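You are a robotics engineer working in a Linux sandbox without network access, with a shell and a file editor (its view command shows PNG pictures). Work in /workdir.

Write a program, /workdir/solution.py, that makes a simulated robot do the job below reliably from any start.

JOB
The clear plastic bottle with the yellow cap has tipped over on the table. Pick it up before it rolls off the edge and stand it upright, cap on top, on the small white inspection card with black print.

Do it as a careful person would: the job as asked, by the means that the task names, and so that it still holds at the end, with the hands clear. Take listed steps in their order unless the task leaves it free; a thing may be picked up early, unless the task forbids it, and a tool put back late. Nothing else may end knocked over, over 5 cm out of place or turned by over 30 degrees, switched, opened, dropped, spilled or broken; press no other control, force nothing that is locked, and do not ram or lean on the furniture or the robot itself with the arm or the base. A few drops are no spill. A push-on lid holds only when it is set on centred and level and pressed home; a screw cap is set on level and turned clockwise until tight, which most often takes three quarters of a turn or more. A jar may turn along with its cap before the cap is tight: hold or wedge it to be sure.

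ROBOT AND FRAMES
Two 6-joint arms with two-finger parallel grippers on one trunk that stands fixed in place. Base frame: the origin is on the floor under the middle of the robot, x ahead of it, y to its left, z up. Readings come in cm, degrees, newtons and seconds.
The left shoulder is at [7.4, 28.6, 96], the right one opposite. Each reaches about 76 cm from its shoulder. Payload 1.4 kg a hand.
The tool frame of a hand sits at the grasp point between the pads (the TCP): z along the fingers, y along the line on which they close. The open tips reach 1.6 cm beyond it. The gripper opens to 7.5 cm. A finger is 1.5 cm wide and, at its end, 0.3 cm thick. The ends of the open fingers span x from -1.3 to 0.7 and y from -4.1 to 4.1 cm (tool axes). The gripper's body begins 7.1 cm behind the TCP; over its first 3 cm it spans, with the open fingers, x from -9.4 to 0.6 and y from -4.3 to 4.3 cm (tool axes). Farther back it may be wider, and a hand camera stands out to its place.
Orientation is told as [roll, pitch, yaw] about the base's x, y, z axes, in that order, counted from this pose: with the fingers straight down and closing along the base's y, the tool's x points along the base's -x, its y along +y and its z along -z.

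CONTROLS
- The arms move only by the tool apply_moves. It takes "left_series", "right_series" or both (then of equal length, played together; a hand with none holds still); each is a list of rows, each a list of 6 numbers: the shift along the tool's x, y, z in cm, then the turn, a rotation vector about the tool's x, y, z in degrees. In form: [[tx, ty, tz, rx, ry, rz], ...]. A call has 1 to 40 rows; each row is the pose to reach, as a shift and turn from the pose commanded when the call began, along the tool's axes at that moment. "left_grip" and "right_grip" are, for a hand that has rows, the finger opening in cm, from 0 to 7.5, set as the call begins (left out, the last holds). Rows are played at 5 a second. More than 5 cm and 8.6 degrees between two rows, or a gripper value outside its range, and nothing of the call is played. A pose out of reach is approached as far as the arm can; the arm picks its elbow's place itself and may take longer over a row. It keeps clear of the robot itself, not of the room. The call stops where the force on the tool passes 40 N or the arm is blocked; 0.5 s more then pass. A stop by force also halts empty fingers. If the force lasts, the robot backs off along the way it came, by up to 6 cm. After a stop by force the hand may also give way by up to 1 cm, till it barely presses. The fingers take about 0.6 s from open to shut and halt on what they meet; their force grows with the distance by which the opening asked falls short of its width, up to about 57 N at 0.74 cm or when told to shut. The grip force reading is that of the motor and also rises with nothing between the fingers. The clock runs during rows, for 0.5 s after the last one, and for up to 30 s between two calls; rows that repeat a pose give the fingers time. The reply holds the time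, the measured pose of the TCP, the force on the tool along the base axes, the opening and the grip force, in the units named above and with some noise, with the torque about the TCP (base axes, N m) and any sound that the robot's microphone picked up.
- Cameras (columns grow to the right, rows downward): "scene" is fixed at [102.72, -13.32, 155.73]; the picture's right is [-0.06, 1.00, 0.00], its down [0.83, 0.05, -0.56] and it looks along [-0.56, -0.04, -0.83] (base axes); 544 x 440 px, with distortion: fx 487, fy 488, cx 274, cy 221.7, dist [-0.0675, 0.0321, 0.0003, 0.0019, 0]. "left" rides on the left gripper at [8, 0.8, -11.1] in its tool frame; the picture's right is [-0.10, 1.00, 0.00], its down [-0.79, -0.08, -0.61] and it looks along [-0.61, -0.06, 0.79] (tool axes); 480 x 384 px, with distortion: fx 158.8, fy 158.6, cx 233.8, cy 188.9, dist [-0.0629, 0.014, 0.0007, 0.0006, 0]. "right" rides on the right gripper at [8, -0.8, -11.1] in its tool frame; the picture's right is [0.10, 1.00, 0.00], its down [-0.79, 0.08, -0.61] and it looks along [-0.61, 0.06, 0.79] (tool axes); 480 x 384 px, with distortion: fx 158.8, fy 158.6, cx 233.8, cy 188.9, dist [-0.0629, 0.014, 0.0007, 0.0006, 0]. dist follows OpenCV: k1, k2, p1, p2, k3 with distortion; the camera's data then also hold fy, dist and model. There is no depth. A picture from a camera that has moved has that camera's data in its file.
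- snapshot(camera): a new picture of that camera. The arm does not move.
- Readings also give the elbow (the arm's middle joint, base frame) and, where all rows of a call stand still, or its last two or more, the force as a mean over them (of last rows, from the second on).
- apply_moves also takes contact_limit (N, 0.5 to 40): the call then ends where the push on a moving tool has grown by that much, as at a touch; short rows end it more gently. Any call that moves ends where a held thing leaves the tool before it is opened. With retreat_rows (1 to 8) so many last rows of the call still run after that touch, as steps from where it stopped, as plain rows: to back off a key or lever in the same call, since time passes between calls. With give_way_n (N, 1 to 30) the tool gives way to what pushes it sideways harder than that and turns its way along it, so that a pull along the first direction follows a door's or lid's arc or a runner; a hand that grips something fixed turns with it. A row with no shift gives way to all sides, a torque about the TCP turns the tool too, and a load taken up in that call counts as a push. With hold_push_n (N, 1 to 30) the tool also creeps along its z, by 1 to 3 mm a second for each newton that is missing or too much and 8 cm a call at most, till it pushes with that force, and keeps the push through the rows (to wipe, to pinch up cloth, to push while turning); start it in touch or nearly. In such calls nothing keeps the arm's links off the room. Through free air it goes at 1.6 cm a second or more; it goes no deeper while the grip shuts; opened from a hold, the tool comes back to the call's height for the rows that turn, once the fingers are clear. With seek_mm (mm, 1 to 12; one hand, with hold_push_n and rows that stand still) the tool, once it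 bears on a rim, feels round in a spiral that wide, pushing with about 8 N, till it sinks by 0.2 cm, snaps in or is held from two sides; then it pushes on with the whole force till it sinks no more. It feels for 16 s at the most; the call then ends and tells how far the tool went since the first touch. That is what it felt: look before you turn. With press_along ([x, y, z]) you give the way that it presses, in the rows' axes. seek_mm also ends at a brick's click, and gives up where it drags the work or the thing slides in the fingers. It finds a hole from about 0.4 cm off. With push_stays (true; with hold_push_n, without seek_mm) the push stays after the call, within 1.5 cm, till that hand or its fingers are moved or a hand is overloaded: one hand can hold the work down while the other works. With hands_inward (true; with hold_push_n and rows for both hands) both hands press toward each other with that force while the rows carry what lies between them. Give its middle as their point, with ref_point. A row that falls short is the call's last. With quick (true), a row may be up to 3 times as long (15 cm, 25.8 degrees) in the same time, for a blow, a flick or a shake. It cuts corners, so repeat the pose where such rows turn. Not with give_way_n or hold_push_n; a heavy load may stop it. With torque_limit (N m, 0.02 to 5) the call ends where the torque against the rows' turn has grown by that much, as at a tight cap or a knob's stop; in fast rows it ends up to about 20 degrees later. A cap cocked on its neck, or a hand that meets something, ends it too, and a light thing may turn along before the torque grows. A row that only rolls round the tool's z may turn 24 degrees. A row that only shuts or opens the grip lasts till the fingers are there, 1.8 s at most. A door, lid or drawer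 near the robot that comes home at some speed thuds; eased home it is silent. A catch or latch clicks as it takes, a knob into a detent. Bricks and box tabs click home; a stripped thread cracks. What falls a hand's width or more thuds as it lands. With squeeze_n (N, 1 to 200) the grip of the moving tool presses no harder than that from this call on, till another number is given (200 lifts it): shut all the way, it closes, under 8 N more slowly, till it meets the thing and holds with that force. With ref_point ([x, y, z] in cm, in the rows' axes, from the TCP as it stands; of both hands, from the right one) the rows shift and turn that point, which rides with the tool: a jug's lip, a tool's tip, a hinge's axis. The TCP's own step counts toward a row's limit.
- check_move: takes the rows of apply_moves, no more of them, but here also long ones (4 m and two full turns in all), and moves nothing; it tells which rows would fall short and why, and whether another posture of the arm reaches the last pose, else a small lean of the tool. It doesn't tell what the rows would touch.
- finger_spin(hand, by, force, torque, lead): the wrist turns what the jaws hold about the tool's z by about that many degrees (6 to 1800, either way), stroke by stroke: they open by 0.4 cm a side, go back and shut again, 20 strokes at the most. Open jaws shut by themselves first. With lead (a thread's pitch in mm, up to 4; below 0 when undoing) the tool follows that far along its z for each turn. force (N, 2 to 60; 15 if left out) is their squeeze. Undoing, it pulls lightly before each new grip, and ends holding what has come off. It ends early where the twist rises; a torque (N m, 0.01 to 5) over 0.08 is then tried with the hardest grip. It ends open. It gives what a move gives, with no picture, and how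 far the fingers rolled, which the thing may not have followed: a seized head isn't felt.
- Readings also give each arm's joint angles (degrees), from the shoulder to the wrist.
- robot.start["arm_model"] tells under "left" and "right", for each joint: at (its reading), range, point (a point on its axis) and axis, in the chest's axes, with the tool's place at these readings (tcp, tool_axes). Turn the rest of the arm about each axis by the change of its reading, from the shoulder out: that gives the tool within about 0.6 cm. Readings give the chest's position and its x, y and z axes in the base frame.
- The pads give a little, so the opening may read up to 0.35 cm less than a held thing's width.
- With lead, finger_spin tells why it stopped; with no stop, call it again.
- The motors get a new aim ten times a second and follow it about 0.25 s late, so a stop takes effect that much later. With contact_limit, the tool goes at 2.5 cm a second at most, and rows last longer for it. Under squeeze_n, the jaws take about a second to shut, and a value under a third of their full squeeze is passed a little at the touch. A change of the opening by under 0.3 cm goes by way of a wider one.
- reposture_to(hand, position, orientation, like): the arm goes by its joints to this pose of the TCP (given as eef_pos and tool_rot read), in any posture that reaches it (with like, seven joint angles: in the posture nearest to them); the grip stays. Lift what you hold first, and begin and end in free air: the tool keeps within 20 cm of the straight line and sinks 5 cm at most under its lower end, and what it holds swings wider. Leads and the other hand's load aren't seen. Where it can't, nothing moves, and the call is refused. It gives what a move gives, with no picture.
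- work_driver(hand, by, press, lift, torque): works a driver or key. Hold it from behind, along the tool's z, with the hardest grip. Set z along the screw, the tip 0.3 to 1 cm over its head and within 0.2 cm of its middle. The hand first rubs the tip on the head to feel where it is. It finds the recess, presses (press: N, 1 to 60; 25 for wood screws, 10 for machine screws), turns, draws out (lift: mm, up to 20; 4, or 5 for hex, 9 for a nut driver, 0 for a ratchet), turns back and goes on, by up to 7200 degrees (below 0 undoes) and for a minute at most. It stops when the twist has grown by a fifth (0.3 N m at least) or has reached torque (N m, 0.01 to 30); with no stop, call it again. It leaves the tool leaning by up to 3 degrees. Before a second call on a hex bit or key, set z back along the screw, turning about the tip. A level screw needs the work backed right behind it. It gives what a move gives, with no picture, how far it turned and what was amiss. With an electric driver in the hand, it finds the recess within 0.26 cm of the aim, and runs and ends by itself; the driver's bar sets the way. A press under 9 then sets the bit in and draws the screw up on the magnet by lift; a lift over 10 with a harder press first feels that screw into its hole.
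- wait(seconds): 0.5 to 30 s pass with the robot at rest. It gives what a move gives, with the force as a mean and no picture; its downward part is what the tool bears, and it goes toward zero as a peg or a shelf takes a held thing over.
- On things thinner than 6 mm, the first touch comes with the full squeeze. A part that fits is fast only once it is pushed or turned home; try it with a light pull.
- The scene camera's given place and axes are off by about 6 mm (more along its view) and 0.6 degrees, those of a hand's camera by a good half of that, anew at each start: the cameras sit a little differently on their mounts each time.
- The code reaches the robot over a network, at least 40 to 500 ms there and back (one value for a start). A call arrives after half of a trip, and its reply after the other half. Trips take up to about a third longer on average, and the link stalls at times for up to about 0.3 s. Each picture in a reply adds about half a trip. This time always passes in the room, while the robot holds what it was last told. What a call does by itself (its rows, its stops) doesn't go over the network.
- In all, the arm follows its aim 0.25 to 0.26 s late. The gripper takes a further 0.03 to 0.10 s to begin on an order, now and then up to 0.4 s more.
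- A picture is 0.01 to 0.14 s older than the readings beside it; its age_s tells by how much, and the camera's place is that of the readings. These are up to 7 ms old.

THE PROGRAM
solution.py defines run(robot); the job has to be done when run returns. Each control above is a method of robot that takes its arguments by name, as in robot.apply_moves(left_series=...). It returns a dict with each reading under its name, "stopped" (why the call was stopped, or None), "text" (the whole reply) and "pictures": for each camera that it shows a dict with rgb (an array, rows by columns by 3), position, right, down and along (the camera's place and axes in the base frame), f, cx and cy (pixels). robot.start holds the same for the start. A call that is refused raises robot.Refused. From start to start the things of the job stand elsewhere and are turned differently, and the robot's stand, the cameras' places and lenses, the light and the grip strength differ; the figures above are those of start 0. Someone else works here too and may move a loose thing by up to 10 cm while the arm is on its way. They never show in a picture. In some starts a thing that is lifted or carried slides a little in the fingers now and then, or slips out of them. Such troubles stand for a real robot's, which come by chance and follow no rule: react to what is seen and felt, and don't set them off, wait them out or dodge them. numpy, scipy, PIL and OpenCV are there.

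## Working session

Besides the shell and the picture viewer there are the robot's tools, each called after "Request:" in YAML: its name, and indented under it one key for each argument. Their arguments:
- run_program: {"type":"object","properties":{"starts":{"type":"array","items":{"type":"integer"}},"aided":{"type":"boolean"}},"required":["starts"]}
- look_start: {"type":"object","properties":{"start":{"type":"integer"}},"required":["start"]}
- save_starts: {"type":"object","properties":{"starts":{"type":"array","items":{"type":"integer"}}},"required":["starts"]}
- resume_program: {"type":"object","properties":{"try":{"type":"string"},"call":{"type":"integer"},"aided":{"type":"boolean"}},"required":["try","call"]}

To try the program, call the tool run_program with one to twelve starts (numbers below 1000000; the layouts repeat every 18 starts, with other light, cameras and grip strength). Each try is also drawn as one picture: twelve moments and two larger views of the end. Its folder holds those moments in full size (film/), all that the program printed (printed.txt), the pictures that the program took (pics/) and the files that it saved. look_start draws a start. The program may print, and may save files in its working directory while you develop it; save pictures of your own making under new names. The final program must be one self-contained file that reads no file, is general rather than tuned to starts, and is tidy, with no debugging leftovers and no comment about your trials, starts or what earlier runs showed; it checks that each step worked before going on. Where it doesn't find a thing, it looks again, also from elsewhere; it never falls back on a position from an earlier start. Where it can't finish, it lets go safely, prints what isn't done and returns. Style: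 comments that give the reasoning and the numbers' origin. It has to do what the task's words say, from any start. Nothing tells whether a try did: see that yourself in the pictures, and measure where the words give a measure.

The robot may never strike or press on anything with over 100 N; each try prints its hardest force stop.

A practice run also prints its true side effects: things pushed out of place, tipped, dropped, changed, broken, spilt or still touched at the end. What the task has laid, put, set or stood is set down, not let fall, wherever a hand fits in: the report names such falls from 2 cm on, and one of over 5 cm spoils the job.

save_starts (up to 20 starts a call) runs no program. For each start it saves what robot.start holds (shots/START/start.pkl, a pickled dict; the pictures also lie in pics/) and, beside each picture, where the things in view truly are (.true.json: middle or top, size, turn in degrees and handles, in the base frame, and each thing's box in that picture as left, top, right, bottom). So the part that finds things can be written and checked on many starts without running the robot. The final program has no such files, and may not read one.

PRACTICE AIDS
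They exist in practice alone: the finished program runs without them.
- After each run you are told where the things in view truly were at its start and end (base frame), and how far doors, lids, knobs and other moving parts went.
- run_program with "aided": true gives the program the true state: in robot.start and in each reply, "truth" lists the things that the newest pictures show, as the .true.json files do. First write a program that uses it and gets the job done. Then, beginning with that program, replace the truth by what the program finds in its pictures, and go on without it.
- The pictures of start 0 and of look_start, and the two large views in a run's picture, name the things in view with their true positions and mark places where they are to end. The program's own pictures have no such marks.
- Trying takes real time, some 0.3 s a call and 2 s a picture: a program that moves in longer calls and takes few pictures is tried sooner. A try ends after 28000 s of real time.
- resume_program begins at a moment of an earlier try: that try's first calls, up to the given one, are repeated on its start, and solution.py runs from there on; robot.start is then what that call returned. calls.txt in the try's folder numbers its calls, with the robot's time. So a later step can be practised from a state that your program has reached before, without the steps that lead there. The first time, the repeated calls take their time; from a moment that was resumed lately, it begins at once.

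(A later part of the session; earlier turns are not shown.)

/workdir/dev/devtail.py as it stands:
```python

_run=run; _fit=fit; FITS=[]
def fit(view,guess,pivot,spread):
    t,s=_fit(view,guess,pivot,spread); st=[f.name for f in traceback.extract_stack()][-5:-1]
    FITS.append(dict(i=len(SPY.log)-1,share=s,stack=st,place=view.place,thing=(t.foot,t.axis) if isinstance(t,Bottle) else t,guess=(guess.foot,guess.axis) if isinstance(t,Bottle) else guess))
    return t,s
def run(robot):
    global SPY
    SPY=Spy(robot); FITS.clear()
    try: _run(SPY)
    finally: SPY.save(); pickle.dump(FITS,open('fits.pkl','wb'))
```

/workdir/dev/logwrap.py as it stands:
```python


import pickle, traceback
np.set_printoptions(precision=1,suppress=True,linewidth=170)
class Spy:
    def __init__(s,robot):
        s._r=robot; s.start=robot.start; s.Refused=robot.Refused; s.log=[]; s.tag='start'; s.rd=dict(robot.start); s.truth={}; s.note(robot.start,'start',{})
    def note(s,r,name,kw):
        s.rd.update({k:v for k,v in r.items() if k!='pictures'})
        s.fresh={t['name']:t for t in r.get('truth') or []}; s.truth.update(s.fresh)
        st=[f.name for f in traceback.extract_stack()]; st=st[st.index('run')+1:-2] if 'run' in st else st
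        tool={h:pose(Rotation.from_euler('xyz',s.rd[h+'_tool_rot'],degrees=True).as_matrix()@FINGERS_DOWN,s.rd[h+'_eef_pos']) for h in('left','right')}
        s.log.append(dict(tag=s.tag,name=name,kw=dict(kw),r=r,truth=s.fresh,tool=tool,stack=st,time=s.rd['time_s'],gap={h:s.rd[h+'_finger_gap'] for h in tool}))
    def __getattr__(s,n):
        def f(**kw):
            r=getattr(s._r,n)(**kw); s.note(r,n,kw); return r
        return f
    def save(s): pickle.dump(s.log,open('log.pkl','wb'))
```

```bash
cd /workdir/dev && ls && cat build.sh && cat p1_geom.py && cat p2_arm.py
```

```text
aided1.py
aided2.py
build.sh
cal.py
common.py
devtail.py
ev1.py
ev2.py
ev3.py
fr.py
fr2.py
hist.py
hs.py
kin.py
logwrap.py
p1_geom.py
p2_arm.py
p3_vision.py
p4_job.py
probe_base.py
sheet.py
sol.py
tl.py
cd /workdir/dev; cat p1_geom.py p2_arm.py p3_vision.py $(ls p4_job.py 2>/dev/null) > sol.py
if [ "$1" = final ]; then cp sol.py ../solution.py; else cat sol.py logwrap.py devtail.py $2 > ../solution.py; fi
import copy

import cv2
import numpy as np
from scipy import ndimage, optimize
from scipy.spatial.distance import cdist
from scipy.spatial.transform import Rotation

# ---------------------------------------------------------------------------
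# Sizes (cm) and small geometry helpers
# ---------------------------------------------------------------------------
TABLE_Z = 76.0                      # measured height of the table top
STRIP = 25.0                        # depth of its free front strip; papers and boxes lie behind
CARD_Z = TABLE_Z + 0.2              # the card is 2 mm thick
CARD_SIZE = np.array([12.7, 7.6])   # a 5 x 3 inch card
RADIUS, SHOULDER = 2.9, 9.7         # the bottle is straight from its foot up to its shoulder,
NECK_RADIUS, NECK = 1.45, 15.4      # tapers from there to its neck,
CAP_RADIUS, LENGTH = 1.65, 17.9     # and is yellow from the neck to its top
UP = np.array([0.0, 0.0, 1.0])
FINGERS_DOWN = np.diag([-1.0, 1.0, -1.0])   # the tool's axes at roll = pitch = yaw = 0
OPEN = 7.5


def unit(v):
    v = np.asarray(v, float)
    return v / np.maximum(np.linalg.norm(v, axis=-1, keepdims=True), 1e-9)


def dot(a, b):
    return np.sum(a * b, axis=-1)


def across(v, axis):
    """The part of v that is square to the unit vector axis."""
    return v - dot(v, axis)[..., None] * axis


def turn(rotvec):
    """Rotation matrices of rotation vectors in degrees."""
    return Rotation.from_rotvec(rotvec, degrees=True).as_matrix()


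def turn_of(matrix):
    return Rotation.from_matrix(matrix).as_rotvec(degrees=True)


def angle(a, b):
    return np.degrees(np.arccos(np.clip(dot(unit(a), unit(b)), -1, 1)))


def swing(a, b):
    """The shortest rotation that takes direction a to direction b."""
    return turn(unit(np.cross(a, b)) * angle(a, b)[..., None])


def heading(yaw):
    yaw = np.radians(yaw)
    return np.stack([np.cos(yaw), np.sin(yaw), 0 * yaw], axis=-1)


def pose(axes, place):
    """4 x 4 poses from axes (as columns) and places; both may be batches."""
    axes, place = np.asarray(axes, float), np.asarray(place, float)
    out = np.zeros(np.broadcast_shapes(axes.shape[:-2], place.shape[:-1]) + (4, 4))
    out[..., :3, :3], out[..., :3, 3], out[..., 3, 3] = axes, place, 1
    return out


def shifted(frame, by):
    return pose(frame[..., :3, :3], frame[..., :3, 3] + by)


def backed(tool, by):
    """The tool's pose drawn back along its fingers."""
    return shifted(tool, -by * tool[..., :3, 2])


def carry(frame, points):
    """Points (n x 3) given in a frame, or in each of a batch of frames."""
    return points @ np.swapaxes(frame[..., :3, :3], -1, -2) + frame[..., None, :3, 3]


def line(first, last, step=2.0, step_turn=6.0):
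    """Poses on the straight way from first (left out) to last."""
    shift = last[:3, 3] - first[:3, 3]
    spin = turn_of(last[:3, :3] @ first[:3, :3].T)
    count = int(max(np.linalg.norm(shift) / step, np.linalg.norm(spin) / step_turn)) + 1
    part = np.arange(1, count + 1)[:, None] / count
    return pose(turn(part * spin) @ first[:3, :3], first[:3, 3] + part * shift)


class Bottle:
    """The middle of a bottle's foot and the direction from there to its cap; may be a batch."""

    def __init__(self, foot, axis):
        self.foot, self.axis = np.broadcast_arrays(np.asarray(foot, float), unit(axis))

    def __getitem__(self, index):
        return Bottle(self.foot[index], self.axis[index])

    def at(self, height):
        return self.foot + np.asarray(height)[..., None] * self.axis

    def moved(self, frame):
        axes = frame[..., :3, :3]
        return Bottle(dot(axes, self.foot[..., None, :]) + frame[..., :3, 3], dot(axes, self.axis[..., None, :]))

    def lowest(self):
        """Height of the lowest point: it is on the rim of the foot, the shoulder or the cap."""
        level = np.hypot(self.axis[..., 0], self.axis[..., 1])
        rims = (0.0, RADIUS), (SHOULDER, RADIUS), (LENGTH, CAP_RADIUS)
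        return np.min([self.at(height)[..., 2] - radius * level for height, radius in rims], axis=0)

    def grip(self, height, slant, side):
        """The tool's pose that grips `height` above the foot.

        `slant` is the angle between the fingers and the way to the cap, `side`
        the direction from the axis to the hand. The hand's camera is then on
        the side of the foot; a slant below 0 rolls it to the side of the cap.
        """
        side = unit(across(side, self.axis))
        slant = np.radians(slant)[..., None]
        z = np.cos(slant) * self.axis - np.abs(np.sin(slant)) * side
        x = -np.sin(slant) * self.axis - np.sign(slant) * np.cos(slant) * side
        return pose(np.stack([x, np.cross(z, x), z], axis=-1), self.at(height))


# ---------------------------------------------------------------------------
# Reach and room of an arm
# ---------------------------------------------------------------------------
class Linkage:
    """Closed-form inverse kinematics, with all lengths from robot.start["arm_model"].

    A swivel carries a plane in which shoulder, elbow and wrist bend. The last
    two axes (a sideways bend and the roll) cross in that plane, at the `hub`.
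    """

    def __init__(self, start, side):
        model = start["arm_model"][side]
        chest = pose(np.transpose(start["chest axes"]), start["chest position"])
        real = np.any(model["axis"], axis=1)
        axes = unit(np.array(model["axis"])[real] @ chest[:3, :3].T)
        points = carry(chest, np.array(model["point"])[real])
        tool = chest @ pose(turn(turn_of(np.transpose(model["tool_axes"]))), model["tcp"])
        self.low, self.high = np.array(model["range"])[real].T
        self.swivel, shoulder, elbow, wrist = points[:4]
        hub = points[5] + axes[5] * dot(points[4] - points[5], axes[5])
        self.hub = carry(np.linalg.inv(tool), hub[None])
        ahead = np.cross(axes[1], UP)
        self.shoulder = dot(shoulder - self.swivel, ahead), (shoulder - self.swivel)[2]
        self.upper, self.fore, self.link = np.linalg.norm(np.diff([shoulder, elbow, wrist, hub], axis=0), axis=1)
        # The sense of each joint's reading, against the angles as solve() counts them.
        self.sense = np.sign([axes[0, 2], 1, 1, 1,
                              dot(axes[4], np.cross(hub - wrist, axes[1])), dot(axes[5], tool[:3, 2])])
        self.zero = np.zeros(6)
        self.rest = np.array(model["at"])[real], axes, points, tool
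        self.zero = self.rest[0] - self.solve(tool)[0]

    def tool_at(self, joints):
        """Tool poses for rows of joint angles."""
        at, axes, points, tool = self.rest
        for i in reversed(range(6)):
            spin = turn((joints[..., i, None] - at[i]) * axes[i])
            tool = pose(spin, points[i] - spin @ points[i]) @ tool
        return tool

    def solve(self, tool):
        """Joint angles, and the places of elbow, wrist and hub, for tool poses."""
        hub = carry(tool, self.hub)[..., 0, :]
        ahead = unit(across(hub - self.swivel, UP))
        normal = np.cross(UP, ahead)
        x, y, z = (tool[..., :3, i] for i in range(3))
        link = unit(across(z, normal))
        wrist = hub - self.link * link
        shoulder = self.swivel + self.shoulder[0] * ahead + self.shoulder[1] * UP
        span = wrist - shoulder
        length = np.linalg.norm(span, axis=-1)
        a, b = self.upper, self.fore
        bend = np.arccos(np.clip((length ** 2 - a * a - b * b) / (2 * a * b), -1, 1))
        lean = np.arctan2(dot(span, ahead), span[..., 2]) - np.arctan2(b * np.sin(bend), a + b * np.cos(bend))
        elbow = shoulder + a * (np.sin(lean)[..., None] * ahead + np.cos(lean)[..., None] * UP)
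        pin = np.cross(normal, link)
        angles = np.stack([np.arctan2(ahead[..., 1], ahead[..., 0]), lean, bend,
                           np.arctan2(dot(link, ahead), link[..., 2]) - lean - bend,
                           np.arcsin(np.clip(dot(z, normal), -1, 1)),
                           np.arctan2(-dot(pin, y), dot(pin, x))], axis=-1)
        middle = (self.low + self.high) / 2
        joints = (np.degrees(angles) * self.sense + self.zero - middle + 180) % 360 - 180 + middle
        return joints, elbow, wrist, hub

    def slack(self, tool):
        """Degrees to the nearest joint limit; below 0 is out of reach.

        The elbow is kept bent by 12 degrees more than its limit: nearly
        straight it gains no reach, and only swings fast.
        """
        joints = self.solve(tool)[0]
        return np.minimum(joints - self.low - [0, 0, 12, 0, 0, 0], self.high - joints).min(axis=-1)

    def balls(self, tool, gap):
        """Centres and radii of balls that fill the hand and the forearm."""
        hand = hand_balls(gap)
        _, elbow, wrist, hub = self.solve(tool)
        motor = unit(np.cross(hub - wrist, np.cross(UP, hub - self.swivel)))
        arm = [elbow + k * (wrist - elbow) for k in np.linspace(0, 1, 6)] + [hub + 5.5 * motor, wrist + 4 * motor]
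        centres = np.concatenate([carry(tool, hand[:, :3]), np.stack(arm, axis=-2)], axis=-2)
        return centres, np.r_[hand[:, 3], np.full(len(arm), 4.0)]


def hand_balls(gap):
    """Rows of x, y, z, radius in the tool's frame, from the gripper's data sheet and its pictures."""
    # A finger is a wedge that widens from its tip to the slide; y counts outward from the pad.
    finger = [(0.4, 0.15, 1.3, 0.3), (-1.0, 0.15, 1.3, 0.3), (-0.1, 0.4, -0.2, 0.5), (-1.8, 0.4, -0.2, 0.5),
              (-0.7, 0.8, -2.0, 0.8), (-3.0, 0.8, -2.0, 0.8), (-1.5, 1.3, -4.0, 1.2), (-4.5, 1.3, -4.0, 1.2),
              (-0.8, 2.2, -6.3, 1.5), (-4.4, 2.2, -6.3, 1.6), (-8.0, 2.2, -6.3, 1.5)]
    balls = [(x, sign * (gap / 2 + y), z, r) for x, y, z, r in finger for sign in (-1, 1)]
    balls += [(x, y, -8.6, 1.8) for x in (-1.0, -4.4, -7.8) for y in (-2.8, 0.0, 2.8)]     # slide
    balls += [(-4.4, 0.0, z, 3.3) for z in (-11.5, -14.5, -17.5)]                            # motors
    balls += [(1.0, 0.0, -13.0, 1.2), (4.5, 0.0, -12.5, 1.2), (8.6, 0.0, -11.9, 2.0)]        # camera on its stalk
    return np.array(balls)


# ---------------------------------------------------------------------------
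# Moving an arm
# ---------------------------------------------------------------------------
# The soft joints trail their command by their friction, against the way they
# last went, and hang lower with the bottle in the hand (degrees, measured per joint).
FRICTION = np.array([0.18, 0.9, 0.5, 0.47, 0.32, 0.26])
SAG_EMPTY = np.array([0.0, 0.05, 0.15, 0.0, 0.0, 0.0])
SAG_LOADED = np.array([0.0, 0.7, 0.45, 1.45, 0.0, 0.0])
HEADROOM = 3.0          # over the table: a pen's thickness and what the arm may stray
MAX_ROWS = 40


class Setback(Exception):
    """A step did not work; the job is taken up again from a fresh look."""


class Arm:
    """One arm: its readings, what it was last told, and what it holds."""

    def __init__(self, robot, side, readings):
        self.robot, self.side, self.readings = robot, side, readings
        self.outward = 1.0 if side == "left" else -1.0
        self.linkage = Linkage(robot.start, side)
        self.aim = self.tool        # rows count from the commanded pose, so it is kept track of
        self.load = None            # the held bottle, in the tool's frame
        self.mount_votes = 0.0      # for each of MOUNT_SHIFTS, summed over the pictures so far

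    @property
    def tool(self):
        spin = Rotation.from_euler("xyz", self.readings[self.side + "_tool_rot"], degrees=True)
        return pose(spin.as_matrix() @ FINGERS_DOWN, self.readings[self.side + "_eef_pos"])

    @property
    def gap(self):
        return self.readings[self.side + "_finger_gap"]

    def holds(self):
        """Shut fingers that are held wider apart than 2 cm have the bottle between them."""
        return 2.0 < self.gap < OPEN - 0.5

    def held(self):
        return self.load.moved(self.tool)

    def take_as_held(self, bottle):
        """Note where the bottle is in the hand; the flat pads keep its axis midway between them."""
        seen = bottle.moved(np.linalg.inv(self.tool))
        self.load = Bottle(seen.foot * [1, 0, 1], seen.axis * [1, 0, 1])

    def balls(self):
        return self.linkage.balls(self.tool, self.gap)

    def send(self, aims, grip=None, **options):
        """Play commanded poses; raises Setback if the call is stopped or the load is gone."""
        for first in range(0, len(aims), MAX_ROWS):
            part = aims[first:first + MAX_ROWS]
            steps = np.linalg.inv(self.aim) @ part
            options[self.side + "_series"] = np.c_[steps[:, :3, 3], turn_of(steps[:, :3, :3])].tolist()
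            if grip is not None:
                options[self.side + "_grip"] = grip
            reply = self.robot.apply_moves(**options)
            self.readings.update(reply)
            self.aim = self.tool if reply["stopped"] else part[-1]
            if self.load is not None and not self.holds():
                self.load = None
                raise Setback("the bottle slipped out of the %s hand" % self.side)
            if reply["stopped"]:
                raise Setback(reply["stopped"])

    def follow(self, path):
        """Go along poses, leading each joint by what it would trail."""
        joints = self.linkage.solve(np.concatenate([self.tool[None], path]))[0]
        sag = SAG_EMPTY if self.load is None else SAG_LOADED
        lead = np.clip((self.linkage.solve(self.aim)[0] - joints[0] + sag) / FRICTION, -1, 1)
        aims = [self.aim]
        for before, now in zip(joints, joints[1:]):
            # The lead changes sides over 0.3 degrees of travel, so that idle joints do not chatter.
            lead = np.clip(lead + (now - before) / 0.15, -1, 1)
            aims.extend(line(aims[-1], self.linkage.tool_at(now + lead * FRICTION - sag), 4.5, 8.0))
        self.send(np.array(aims[1:]))

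    def move(self, goal, step=1.0, within=0.5):
        """Go straight to a pose, and correct what the readings say is left over."""
        for _ in range(3):
            self.follow(line(self.tool, goal, step, 3.0 * step))
            if self.off(goal) < within:
                return
            step = 0.5
        if self.off(goal) > within + 1.0:
            raise Setback("the %s hand did not get where it was sent" % self.side)

    def off(self, goal):
        return np.linalg.norm(goal[:3, 3] - self.tool[:3, 3])

    def headroom(self, tools, load=None):
        """Height over the table of the lowest part of the arm and its load."""
        centres, radii = self.linkage.balls(tools, OPEN)
        lowest = (centres[..., 2] - radii).min(axis=-1)
        if load is not None:
            lowest = np.minimum(lowest, load.moved(tools).lowest())
        return lowest - TABLE_Z

    def way(self, first, last, load=None, step=2.0):
        """The straight way, raised wherever it would come near the table and drawn in where it is too far."""
        path = np.concatenate([first[None], line(first, last, step, 2.5 * step)])
        path = shifted(path, np.maximum(HEADROOM - self.headroom(path, load), 0)[:, None] * UP)
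        for _ in range(12):
            far = self.linkage.solve(path)[0][:, 2] < self.linkage.low[2] + 18
            path = shifted(path, 0.5 * far[:, None] * unit(across(self.linkage.swivel - path[:, :3, 3], UP)))
        return np.concatenate([line(first, path[0], 1.0), path[1:], line(path[-1], last, 1.0)])

    def travel(self, goal, within=1.0):
        self.follow(self.way(self.tool, goal, self.load, 3.0 if self.load is None else 2.0))
        if self.off(goal) > within:
            self.move(goal, within=within)

    def shut(self, bottle):
        """Grip the bottle and tell whether it is there; 35 N holds it level by its foot without crushing it."""
        self.send(np.array([self.aim] * 3), grip=0.0, squeeze_n=35)
        if self.holds():
            self.take_as_held(bottle)
        return self.load is not None

    def open(self):
        self.load = None
        self.send(np.array([self.aim] * 2), grip=OPEN)
```

```bash
cd /workdir/dev && cat p3_vision.py
```

```text
# ---------------------------------------------------------------------------
# Finding the bottle, the card and the table's edge in a picture
# ---------------------------------------------------------------------------
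SEARCH_X, SEARCH_Y = (42, 90), (-56, 56)    # all of the table that an arm can reach
TILE = 8                                    # over so many cm an outline keeps its shape in the picture
# Steps, in log colour, that surely mark an outline: about half of what the things show.
BODY_STEP, CAP_STEP, CARD_STEP = 0.07, 0.35, 0.55
# A hand's camera sits up to a centimetre from its given place, as much as the fingers have to spare
# round the bottle. It is located by their edges, here of the open right hand in the tool's frame
# (traced in its pictures; the left hand is the mirror image), among these shifts (right, down, along).
FINGER_EDGES = (((0.36, -4.09, 1.77), (1.06, -4.36, -2.04), (0.39, -6.23, -4.95), (0.47, -6.15, -6.53)),
                ((-0.31, -3.74, 1.87), (-4.07, -3.85, -3.09)), ((0.49, -2.6, -6.32), (0.41, -0.56, -6.3)),
                ((-0.54, -0.07, -6.9), (-0.27, 2.12, -7.03)), ((0.21, 3.15, -0.51), (-7.22, 4.7, -3.07)),
                ((-0.02, 4.42, 2.49), (1.45, 3.88, -2.28), (-0.05, 6.82, -4.82)),
                ((0.61, 6.3, -6.23), (-4.33, 6.49, -6.06)))
MOUNT_SHIFTS = np.mgrid[-1:1.01:0.1, -1:1.01:0.1, -2:2.01:0.2].reshape(3, -1).T


class View:
    """A picture with its camera model, and the arms that may hide things in it."""

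    def __init__(self, picture, centres, radii):
        self.picture, self.centres, self.radii = picture, centres, radii
        self.place = np.asarray(picture["position"], float)
        self.axes = np.array([picture["right"], picture["down"], picture["along"]], float)
        self.rgb = np.asarray(picture["rgb"], np.float32)
        # Logarithms make steps independent of exposure and colour cast; the 12 calms the grain in the dark.
        self.log = np.log(cv2.GaussianBlur(self.rgb, (0, 0), 0.8) + 12)
        self.tint = self.log[..., 1] - self.log[..., 2]   # the amber plastic takes away some blue, the cap most of it
        self.light = self.log.min(axis=-1)                # only white things are bright in all three colours

    def project(self, points):
        picture = self.picture
        local = (points - self.place) @ self.axes.T
        depth = np.maximum(local[..., 2], 0.1)
        x, y = np.clip(local[..., 0] / depth, -3, 3), np.clip(local[..., 1] / depth, -3, 3)
        k1, k2, p1, p2, k3 = picture.get("dist", np.zeros(5))
        r = np.minimum(x * x + y * y, 4.5)      # the polynomial holds only out to the picture's corners
        radial = 1 + r * (k1 + r * (k2 + r * k3))
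        u = x * radial + 2 * p1 * x * y + p2 * (r + 2 * x * x)
        v = y * radial + 2 * p2 * x * y + p1 * (r + 2 * y * y)
        return np.stack([picture["f"] * u + picture["cx"], picture.get("fy", picture["f"]) * v + picture["cy"]], -1)

    def scale(self, points):
        """Pixels per cm at these points."""
        return self.picture["f"] / np.maximum((points - self.place) @ self.axes[2], 4.0)

    def frames(self, pixels):
        return np.all((pixels > 3) & (pixels < np.array(self.tint.shape[::-1]) - 4), axis=-1)

    def shows(self, points):
        """Which points lie in the picture with no arm in front of them."""
        rays = points - self.place
        along = unit(rays) @ (self.centres - self.place).T
        beside = np.sum((self.centres - self.place) ** 2, axis=-1) - along ** 2
        hidden = (beside < (self.radii + 0.3) ** 2) & (along > 2) & (along < np.linalg.norm(rays, axis=-1)[:, None])
        return self.frames(self.project(points)) & ~hidden.any(axis=1)

    def behind(self, bottle):
        """The same view, in which the bottle hides things too: it bends what is seen through it."""
        view = copy.copy(self)
        view.centres = np.r_[self.centres, bottle.at(np.array([2.0, 4, 6, 8, 10, 13, 16]))]
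        view.radii = np.r_[self.radii, [RADIUS] * 5, 2.2, 1.8]
        return view

    @staticmethod
    def sample(layer, pixels):
        flat = np.ascontiguousarray(pixels, np.float32).reshape(len(pixels), -1, 2)
        values = cv2.remap(layer, flat, None, cv2.INTER_LINEAR, borderMode=cv2.BORDER_REPLICATE)
        return values.reshape(pixels.shape[:-1] + layer.shape[2:])


def mount_votes(view, tool, outward):
    """How well the open fingers' edges match the picture for each of MOUNT_SHIFTS."""
    lines = [np.array(corners) * [1, -outward, 1] for corners in FINGER_EDGES]
    starts, ends = (carry(tool, np.concatenate([corners[part] for corners in lines])) for part in np.s_[:-1, 1:])
    sides = np.repeat(ends - starts, 8, axis=0)
    points = np.repeat(starts, 8, axis=0) + np.tile(np.linspace(0.06, 0.94, 8), len(starts))[:, None] * sides
    u, v = unit(view.project(points + 0.01 * sides) - view.project(points)).T
    # Directions go by their doubled angle, so it is all one whether the finger or the background is darker.
    gx, gy = (cv2.Sobel(view.log, cv2.CV_32F, *order) / 4 for order in ((1, 0), (0, 1)))
    strength = (dot(gx, gx) + dot(gy, gy) + 0.15 ** 2) ** 0.85
    grain = np.dstack([(dot(gx, gx) - dot(gy, gy)) / strength, 2 * dot(gx, gy) / strength])
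    pixels = view.project(points - (MOUNT_SHIFTS @ view.axes)[:, None])
    return dot(view.sample(grain, pixels), np.c_[v * v - u * u, -2 * u * v]).mean(axis=1)


def convex_outline(view, cloud, count):
    """Evenly spaced points on the outline of a convex solid, their outward normals, and the outline's pixels."""
    pixels = view.project(cloud).astype(np.float32)
    ring = cv2.convexHull(pixels, returnPoints=False)[:, 0]
    ring = np.r_[ring, ring[0]]
    run = np.r_[0, np.cumsum(np.linalg.norm(np.diff(pixels[ring], axis=0), axis=1))]
    marks = np.linspace(0, run[-1], 4 * count, endpoint=False)
    points = np.stack([np.interp(marks, run, cloud[ring, i]) for i in range(3)], axis=-1)
    along = unit(view.project(points[2::4]) - view.project(points[::4]))
    return points[1::4], along[:, ::-1] * [1, -1], pixels[ring]


def bottle_outline(view, bottle):
    """Points, normals and expected steps round the body and the cap."""
    first = unit(across(view.place - bottle.foot, bottle.axis))
    circle = heading(np.arange(0, 360, 12))[:, :2] @ [first, np.cross(bottle.axis, first)]
    body = [(0, RADIUS - 0.7), (0.3, RADIUS - 0.2), (1, RADIUS), (SHOULDER, RADIUS), (NECK, NECK_RADIUS)]
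    cap = [(NECK, CAP_RADIUS), (LENGTH, CAP_RADIUS)]
    solids = [convex_outline(view, np.concatenate([bottle.at(h) + r * circle for h, r in rims]), count)
              for rims, count in ((body, 60), (cap, 20))]
    parts = []
    for (points, normals, _), other, step in zip(solids, solids[::-1], (BODY_STEP, CAP_STEP)):
        free = np.array([cv2.pointPolygonTest(other[2], tuple(p), True) < -1.5 for p in view.project(points)])
        parts.append((points[free], normals[free], np.full(free.sum(), step)))
    return [np.concatenate(column) for column in zip(*parts)]


def card_outline(view, card):
    corners = carry(card, np.c_[CARD_SIZE / 2 * [[1, 1], [-1, 1], [-1, -1], [1, -1], [1, 1]], np.zeros(5)])
    sides = np.repeat(np.diff(corners, axis=0), 12, axis=0)
    points = np.repeat(corners[:4], 12, axis=0) + np.tile(np.linspace(0.08, 0.92, 12), 4)[:, None] * sides
    along = unit(view.project(points + 0.01 * sides) - view.project(points))
    return points, along[:, ::-1] * [-1, 1], np.full(len(points), CARD_STEP)


def outline(view, thing):
    """The layer in which a thing (a Bottle, or the card's pose) stands out, and its outline."""
    if isinstance(thing, Bottle):
        return (view.tint, *bottle_outline(view, thing))
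    return (view.light, *card_outline(view, thing))


def displaced(thing, frame):
    return thing.moved(frame) if isinstance(thing, Bottle) else frame @ thing


def match(view, thing, changes, blur):
    """How well the outline matches, to within `blur` cm, after each change of pose: 1 at best."""
    layer, points, normals, steps = outline(view, thing)
    if len(points) < 20:
        return np.zeros(len(changes))
    pixels = view.project(carry(changes, points))
    reach = normals * (1.5 + blur * view.scale(points))[:, None]
    step = view.sample(layer, pixels - reach) - view.sample(layer, pixels + reach)
    return np.mean(np.tanh(step / steps) * view.frames(pixels), axis=1)


def edges_near(view, thing, reach):
    """Outline points in sight, their normals, the pixels of the edges near them, and which edges are real."""
    layer, points, normals, steps = outline(view, thing)
    shown = view.shows(points)
    offsets = np.arange(-reach - 4, reach + 4.1, 0.5)
    pixels = view.project(points)[:, None] + offsets[:, None] * normals[:, None]
    # The mean over 3 px inside less that over 3 px outside; of several edges the nearer is preferred.
    step = ndimage.correlate1d(view.sample(layer, pixels), np.r_[[1] * 6, 0, 0, 0, [-1] * 6] / 6, axis=1)
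    merit = np.sqrt(np.maximum(step, 0)) * np.maximum(1 - 0.5 * (offsets / reach) ** 2, 0) * (abs(offsets) <= reach)
    best = merit.argmax(axis=1)
    real = step[np.arange(len(best)), best] > 0.6 * steps
    # Blur shifts a step in log colour toward its dark side; the plain colours give its true place.
    slope = np.sum(np.gradient(view.sample(view.rgb, pixels), axis=1) ** 2, axis=-1) + 1e-6
    weight = slope * np.exp(-0.5 * ((offsets - offsets[best, None]) / 2.0) ** 4)
    found = view.project(points) + (weight @ offsets / weight.sum(axis=1))[:, None] * normals
    return points[shown], normals[shown], found[shown], real[shown]


def fit(view, guess, pivot, spread):
    """Fit a thing's outline to the picture; gives the thing and the share of its outline that was found.

    `spread` tells how far the guess may be off: three shifts (cm) along and
    three turns (degrees) about the axes of the frame `pivot`.
    """
    back = np.linalg.inv(pivot)

    def change(x):
        x = x * spread
        return pivot @ pose(turn(x[..., 3:]), x[..., :3]) @ back

    def misses(x):
        return dot(view.project(carry(change(x), points)) - found, normals)

    def residuals(x):
        # Neighbouring points err together, hence the low weight; far misses count less (Cauchy).
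        return np.r_[0.8 * misses(x)[real] / np.hypot(1, misses(x)[real] / (0.35 * reach)), x]

    tries = np.r_[np.zeros((1, 6)), np.random.default_rng(0).normal(size=(1500, 6))]
    x = tries[np.argmax(match(view, guess, change(tries), 0.35) - 0.008 * dot(tries, tries))]
    for reach in (10, 6, 4, 3):
        points, normals, found, real = edges_near(view, displaced(guess, change(x)), reach)
        if real.sum() < 12:
            return guess, 0.0
        points = carry(np.linalg.inv(change(x)), points)
        x = optimize.least_squares(residuals, x, max_nfev=15).x
    return displaced(guess, change(x)), np.mean(real & (abs(misses(x)) < 1.5))


def search(view, layer, step, height, shapes):
    """The best matches anywhere on the table; `shapes` are centred on the origin, which goes to `height`."""
    grid = np.mgrid[slice(*SEARCH_X), slice(*SEARCH_Y)].reshape(2, -1).T
    places = np.c_[grid, np.full(len(grid), height)]
    places = places[view.shows(places)]
    if len(places) < 100:
        return []
    values = view.sample(cv2.dilate(layer, np.ones((3, 3))), view.project(places))
    places = places[values > np.percentile(values, 25) + step]
    tiles = places[:, :2] // TILE
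    hits = []
    for tile in np.unique(tiles, axis=0):
        here = places[np.all(tiles == tile, axis=1)]
        middle = here.mean(axis=0)
        changes = pose(np.eye(3), here - middle)
        scores = np.array([match(view, displaced(shape, pose(np.eye(3), middle)), changes, 0.6) for shape in shapes])
        shape, place = np.unravel_index(scores.argmax(), scores.shape)
        hits.append((scores.max(), displaced(shapes[shape], pose(np.eye(3), here[place]))))
    return [thing for score, thing in sorted(hits, key=lambda hit: -hit[0])[:4] if score > 0.3]


def fit_bottle(view, guess, firm, firm_spread, loose_spread, height=LENGTH / 2):
    """Fit the bottle; each spread is (cm, degrees), the firm one toward the direction `firm`."""
    firm = unit(across(firm, guess.axis))
    pivot = pose(np.stack([firm, np.cross(guess.axis, firm), guess.axis], axis=-1), guess.at(height))
    spread = [firm_spread[0], loose_spread[0], loose_spread[0], loose_spread[1], firm_spread[1], 0]
    return fit(view, guess, pivot, np.array(spread))


def cap_shown(view, bottle):
    """The share of the cap's place that is much yellower than the body."""
    cap = bottle.at(LENGTH - 1.2) + np.mgrid[-1:2, -1:2, -1:2].reshape(3, -1).T * 0.9
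    body = view.sample(view.tint, view.project(bottle.at(np.linspace(1, SHOULDER, 9))))
    return np.mean(view.sample(view.tint, view.project(cap)) > np.median(body) + 0.6 * CAP_STEP)


def find_bottle(view, spread):
    """The bottle, lying or standing anywhere on the table, or None."""
    shapes = [Bottle(-4.0 * axis, axis) for axis in heading(np.arange(0, 360, 15))] + [Bottle(-RADIUS * UP, UP)]
    best, merit = None, 0.0
    for guess in search(view, view.tint, BODY_STEP, TABLE_Z + RADIUS, shapes):
        if guess.axis[2] > 0.5:
            bottle, share = fit_bottle(view, guess, heading(0.0), (1.0, spread[1]), (1.0, spread[1]))
        else:
            bottle, share = fit_bottle(view, guess, UP, spread, (1.5, 7.0))
        cap = cap_shown(view, bottle)
        if share + 0.25 * cap > max(merit, 0.7):
            best, merit = bottle, share + 0.25 * cap
    return best


def find_card(view, spread):
    """The card's pose, or None. Its size tells it from the large white sheets."""
    shapes = [pose(turn(yaw * UP), np.zeros(3)) for yaw in range(0, 180, 12)]
    spread = np.array([1.2, 1.2, spread[0], spread[1], spread[1], 6.0])
    fits = [fit(view, guess, guess, spread) for guess in search(view, view.light, CARD_STEP, CARD_Z, shapes)]
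    card, share = max(fits, key=lambda found: found[1], default=(None, 0.0))
    return card if share > 0.65 else None


def find_edge(view, on_table):
    """The x of the table's front edge, before a place known to be on the table; None if it is unclear.

    The robot faces the table squarely, so the edge is the first step in colour
    that runs all along y. The median takes out the top's mottling and the things on it.
    """
    xs = np.arange(on_table, on_table - 25, -0.25)
    x, y = np.meshgrid(xs, np.arange(-45, 45.0), indexing="ij")
    places = np.stack([x, y, np.full(x.shape, TABLE_Z)], axis=-1)
    colour = np.log(view.sample(view.rgb, view.project(places)) + 12)
    shown = view.shows(places.reshape(-1, 3)).reshape(x.shape)
    both = shown[3:] & shown[:-3]
    steps = np.array([np.abs(np.median(row[seen], axis=0)).max() if seen.sum() > 25 else 0.0
                      for row, seen in zip(colour[3:] - colour[:-3], both)])
    peaks = np.flatnonzero((steps > max(0.08, 0.4 * steps.max())) & (steps == ndimage.maximum_filter1d(steps, 5)))
    return xs[peaks[0]] - 0.375 if len(peaks) else None


def find_clutter(view, edge):
    """Places on the table's front strip where something other than its bare top shows."""
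    grid = np.mgrid[edge + 2:edge + STRIP, slice(*SEARCH_Y)].reshape(2, -1).T
    places = np.c_[grid, np.full(len(grid), TABLE_Z)]
    places = places[view.shows(places)]
    if not len(places):
        return places
    colour = view.sample(view.log, view.project(places))
    return places[(colour - np.median(colour, axis=0)).max(axis=1) > 0.6]    # the mottling stays under 0.4
```

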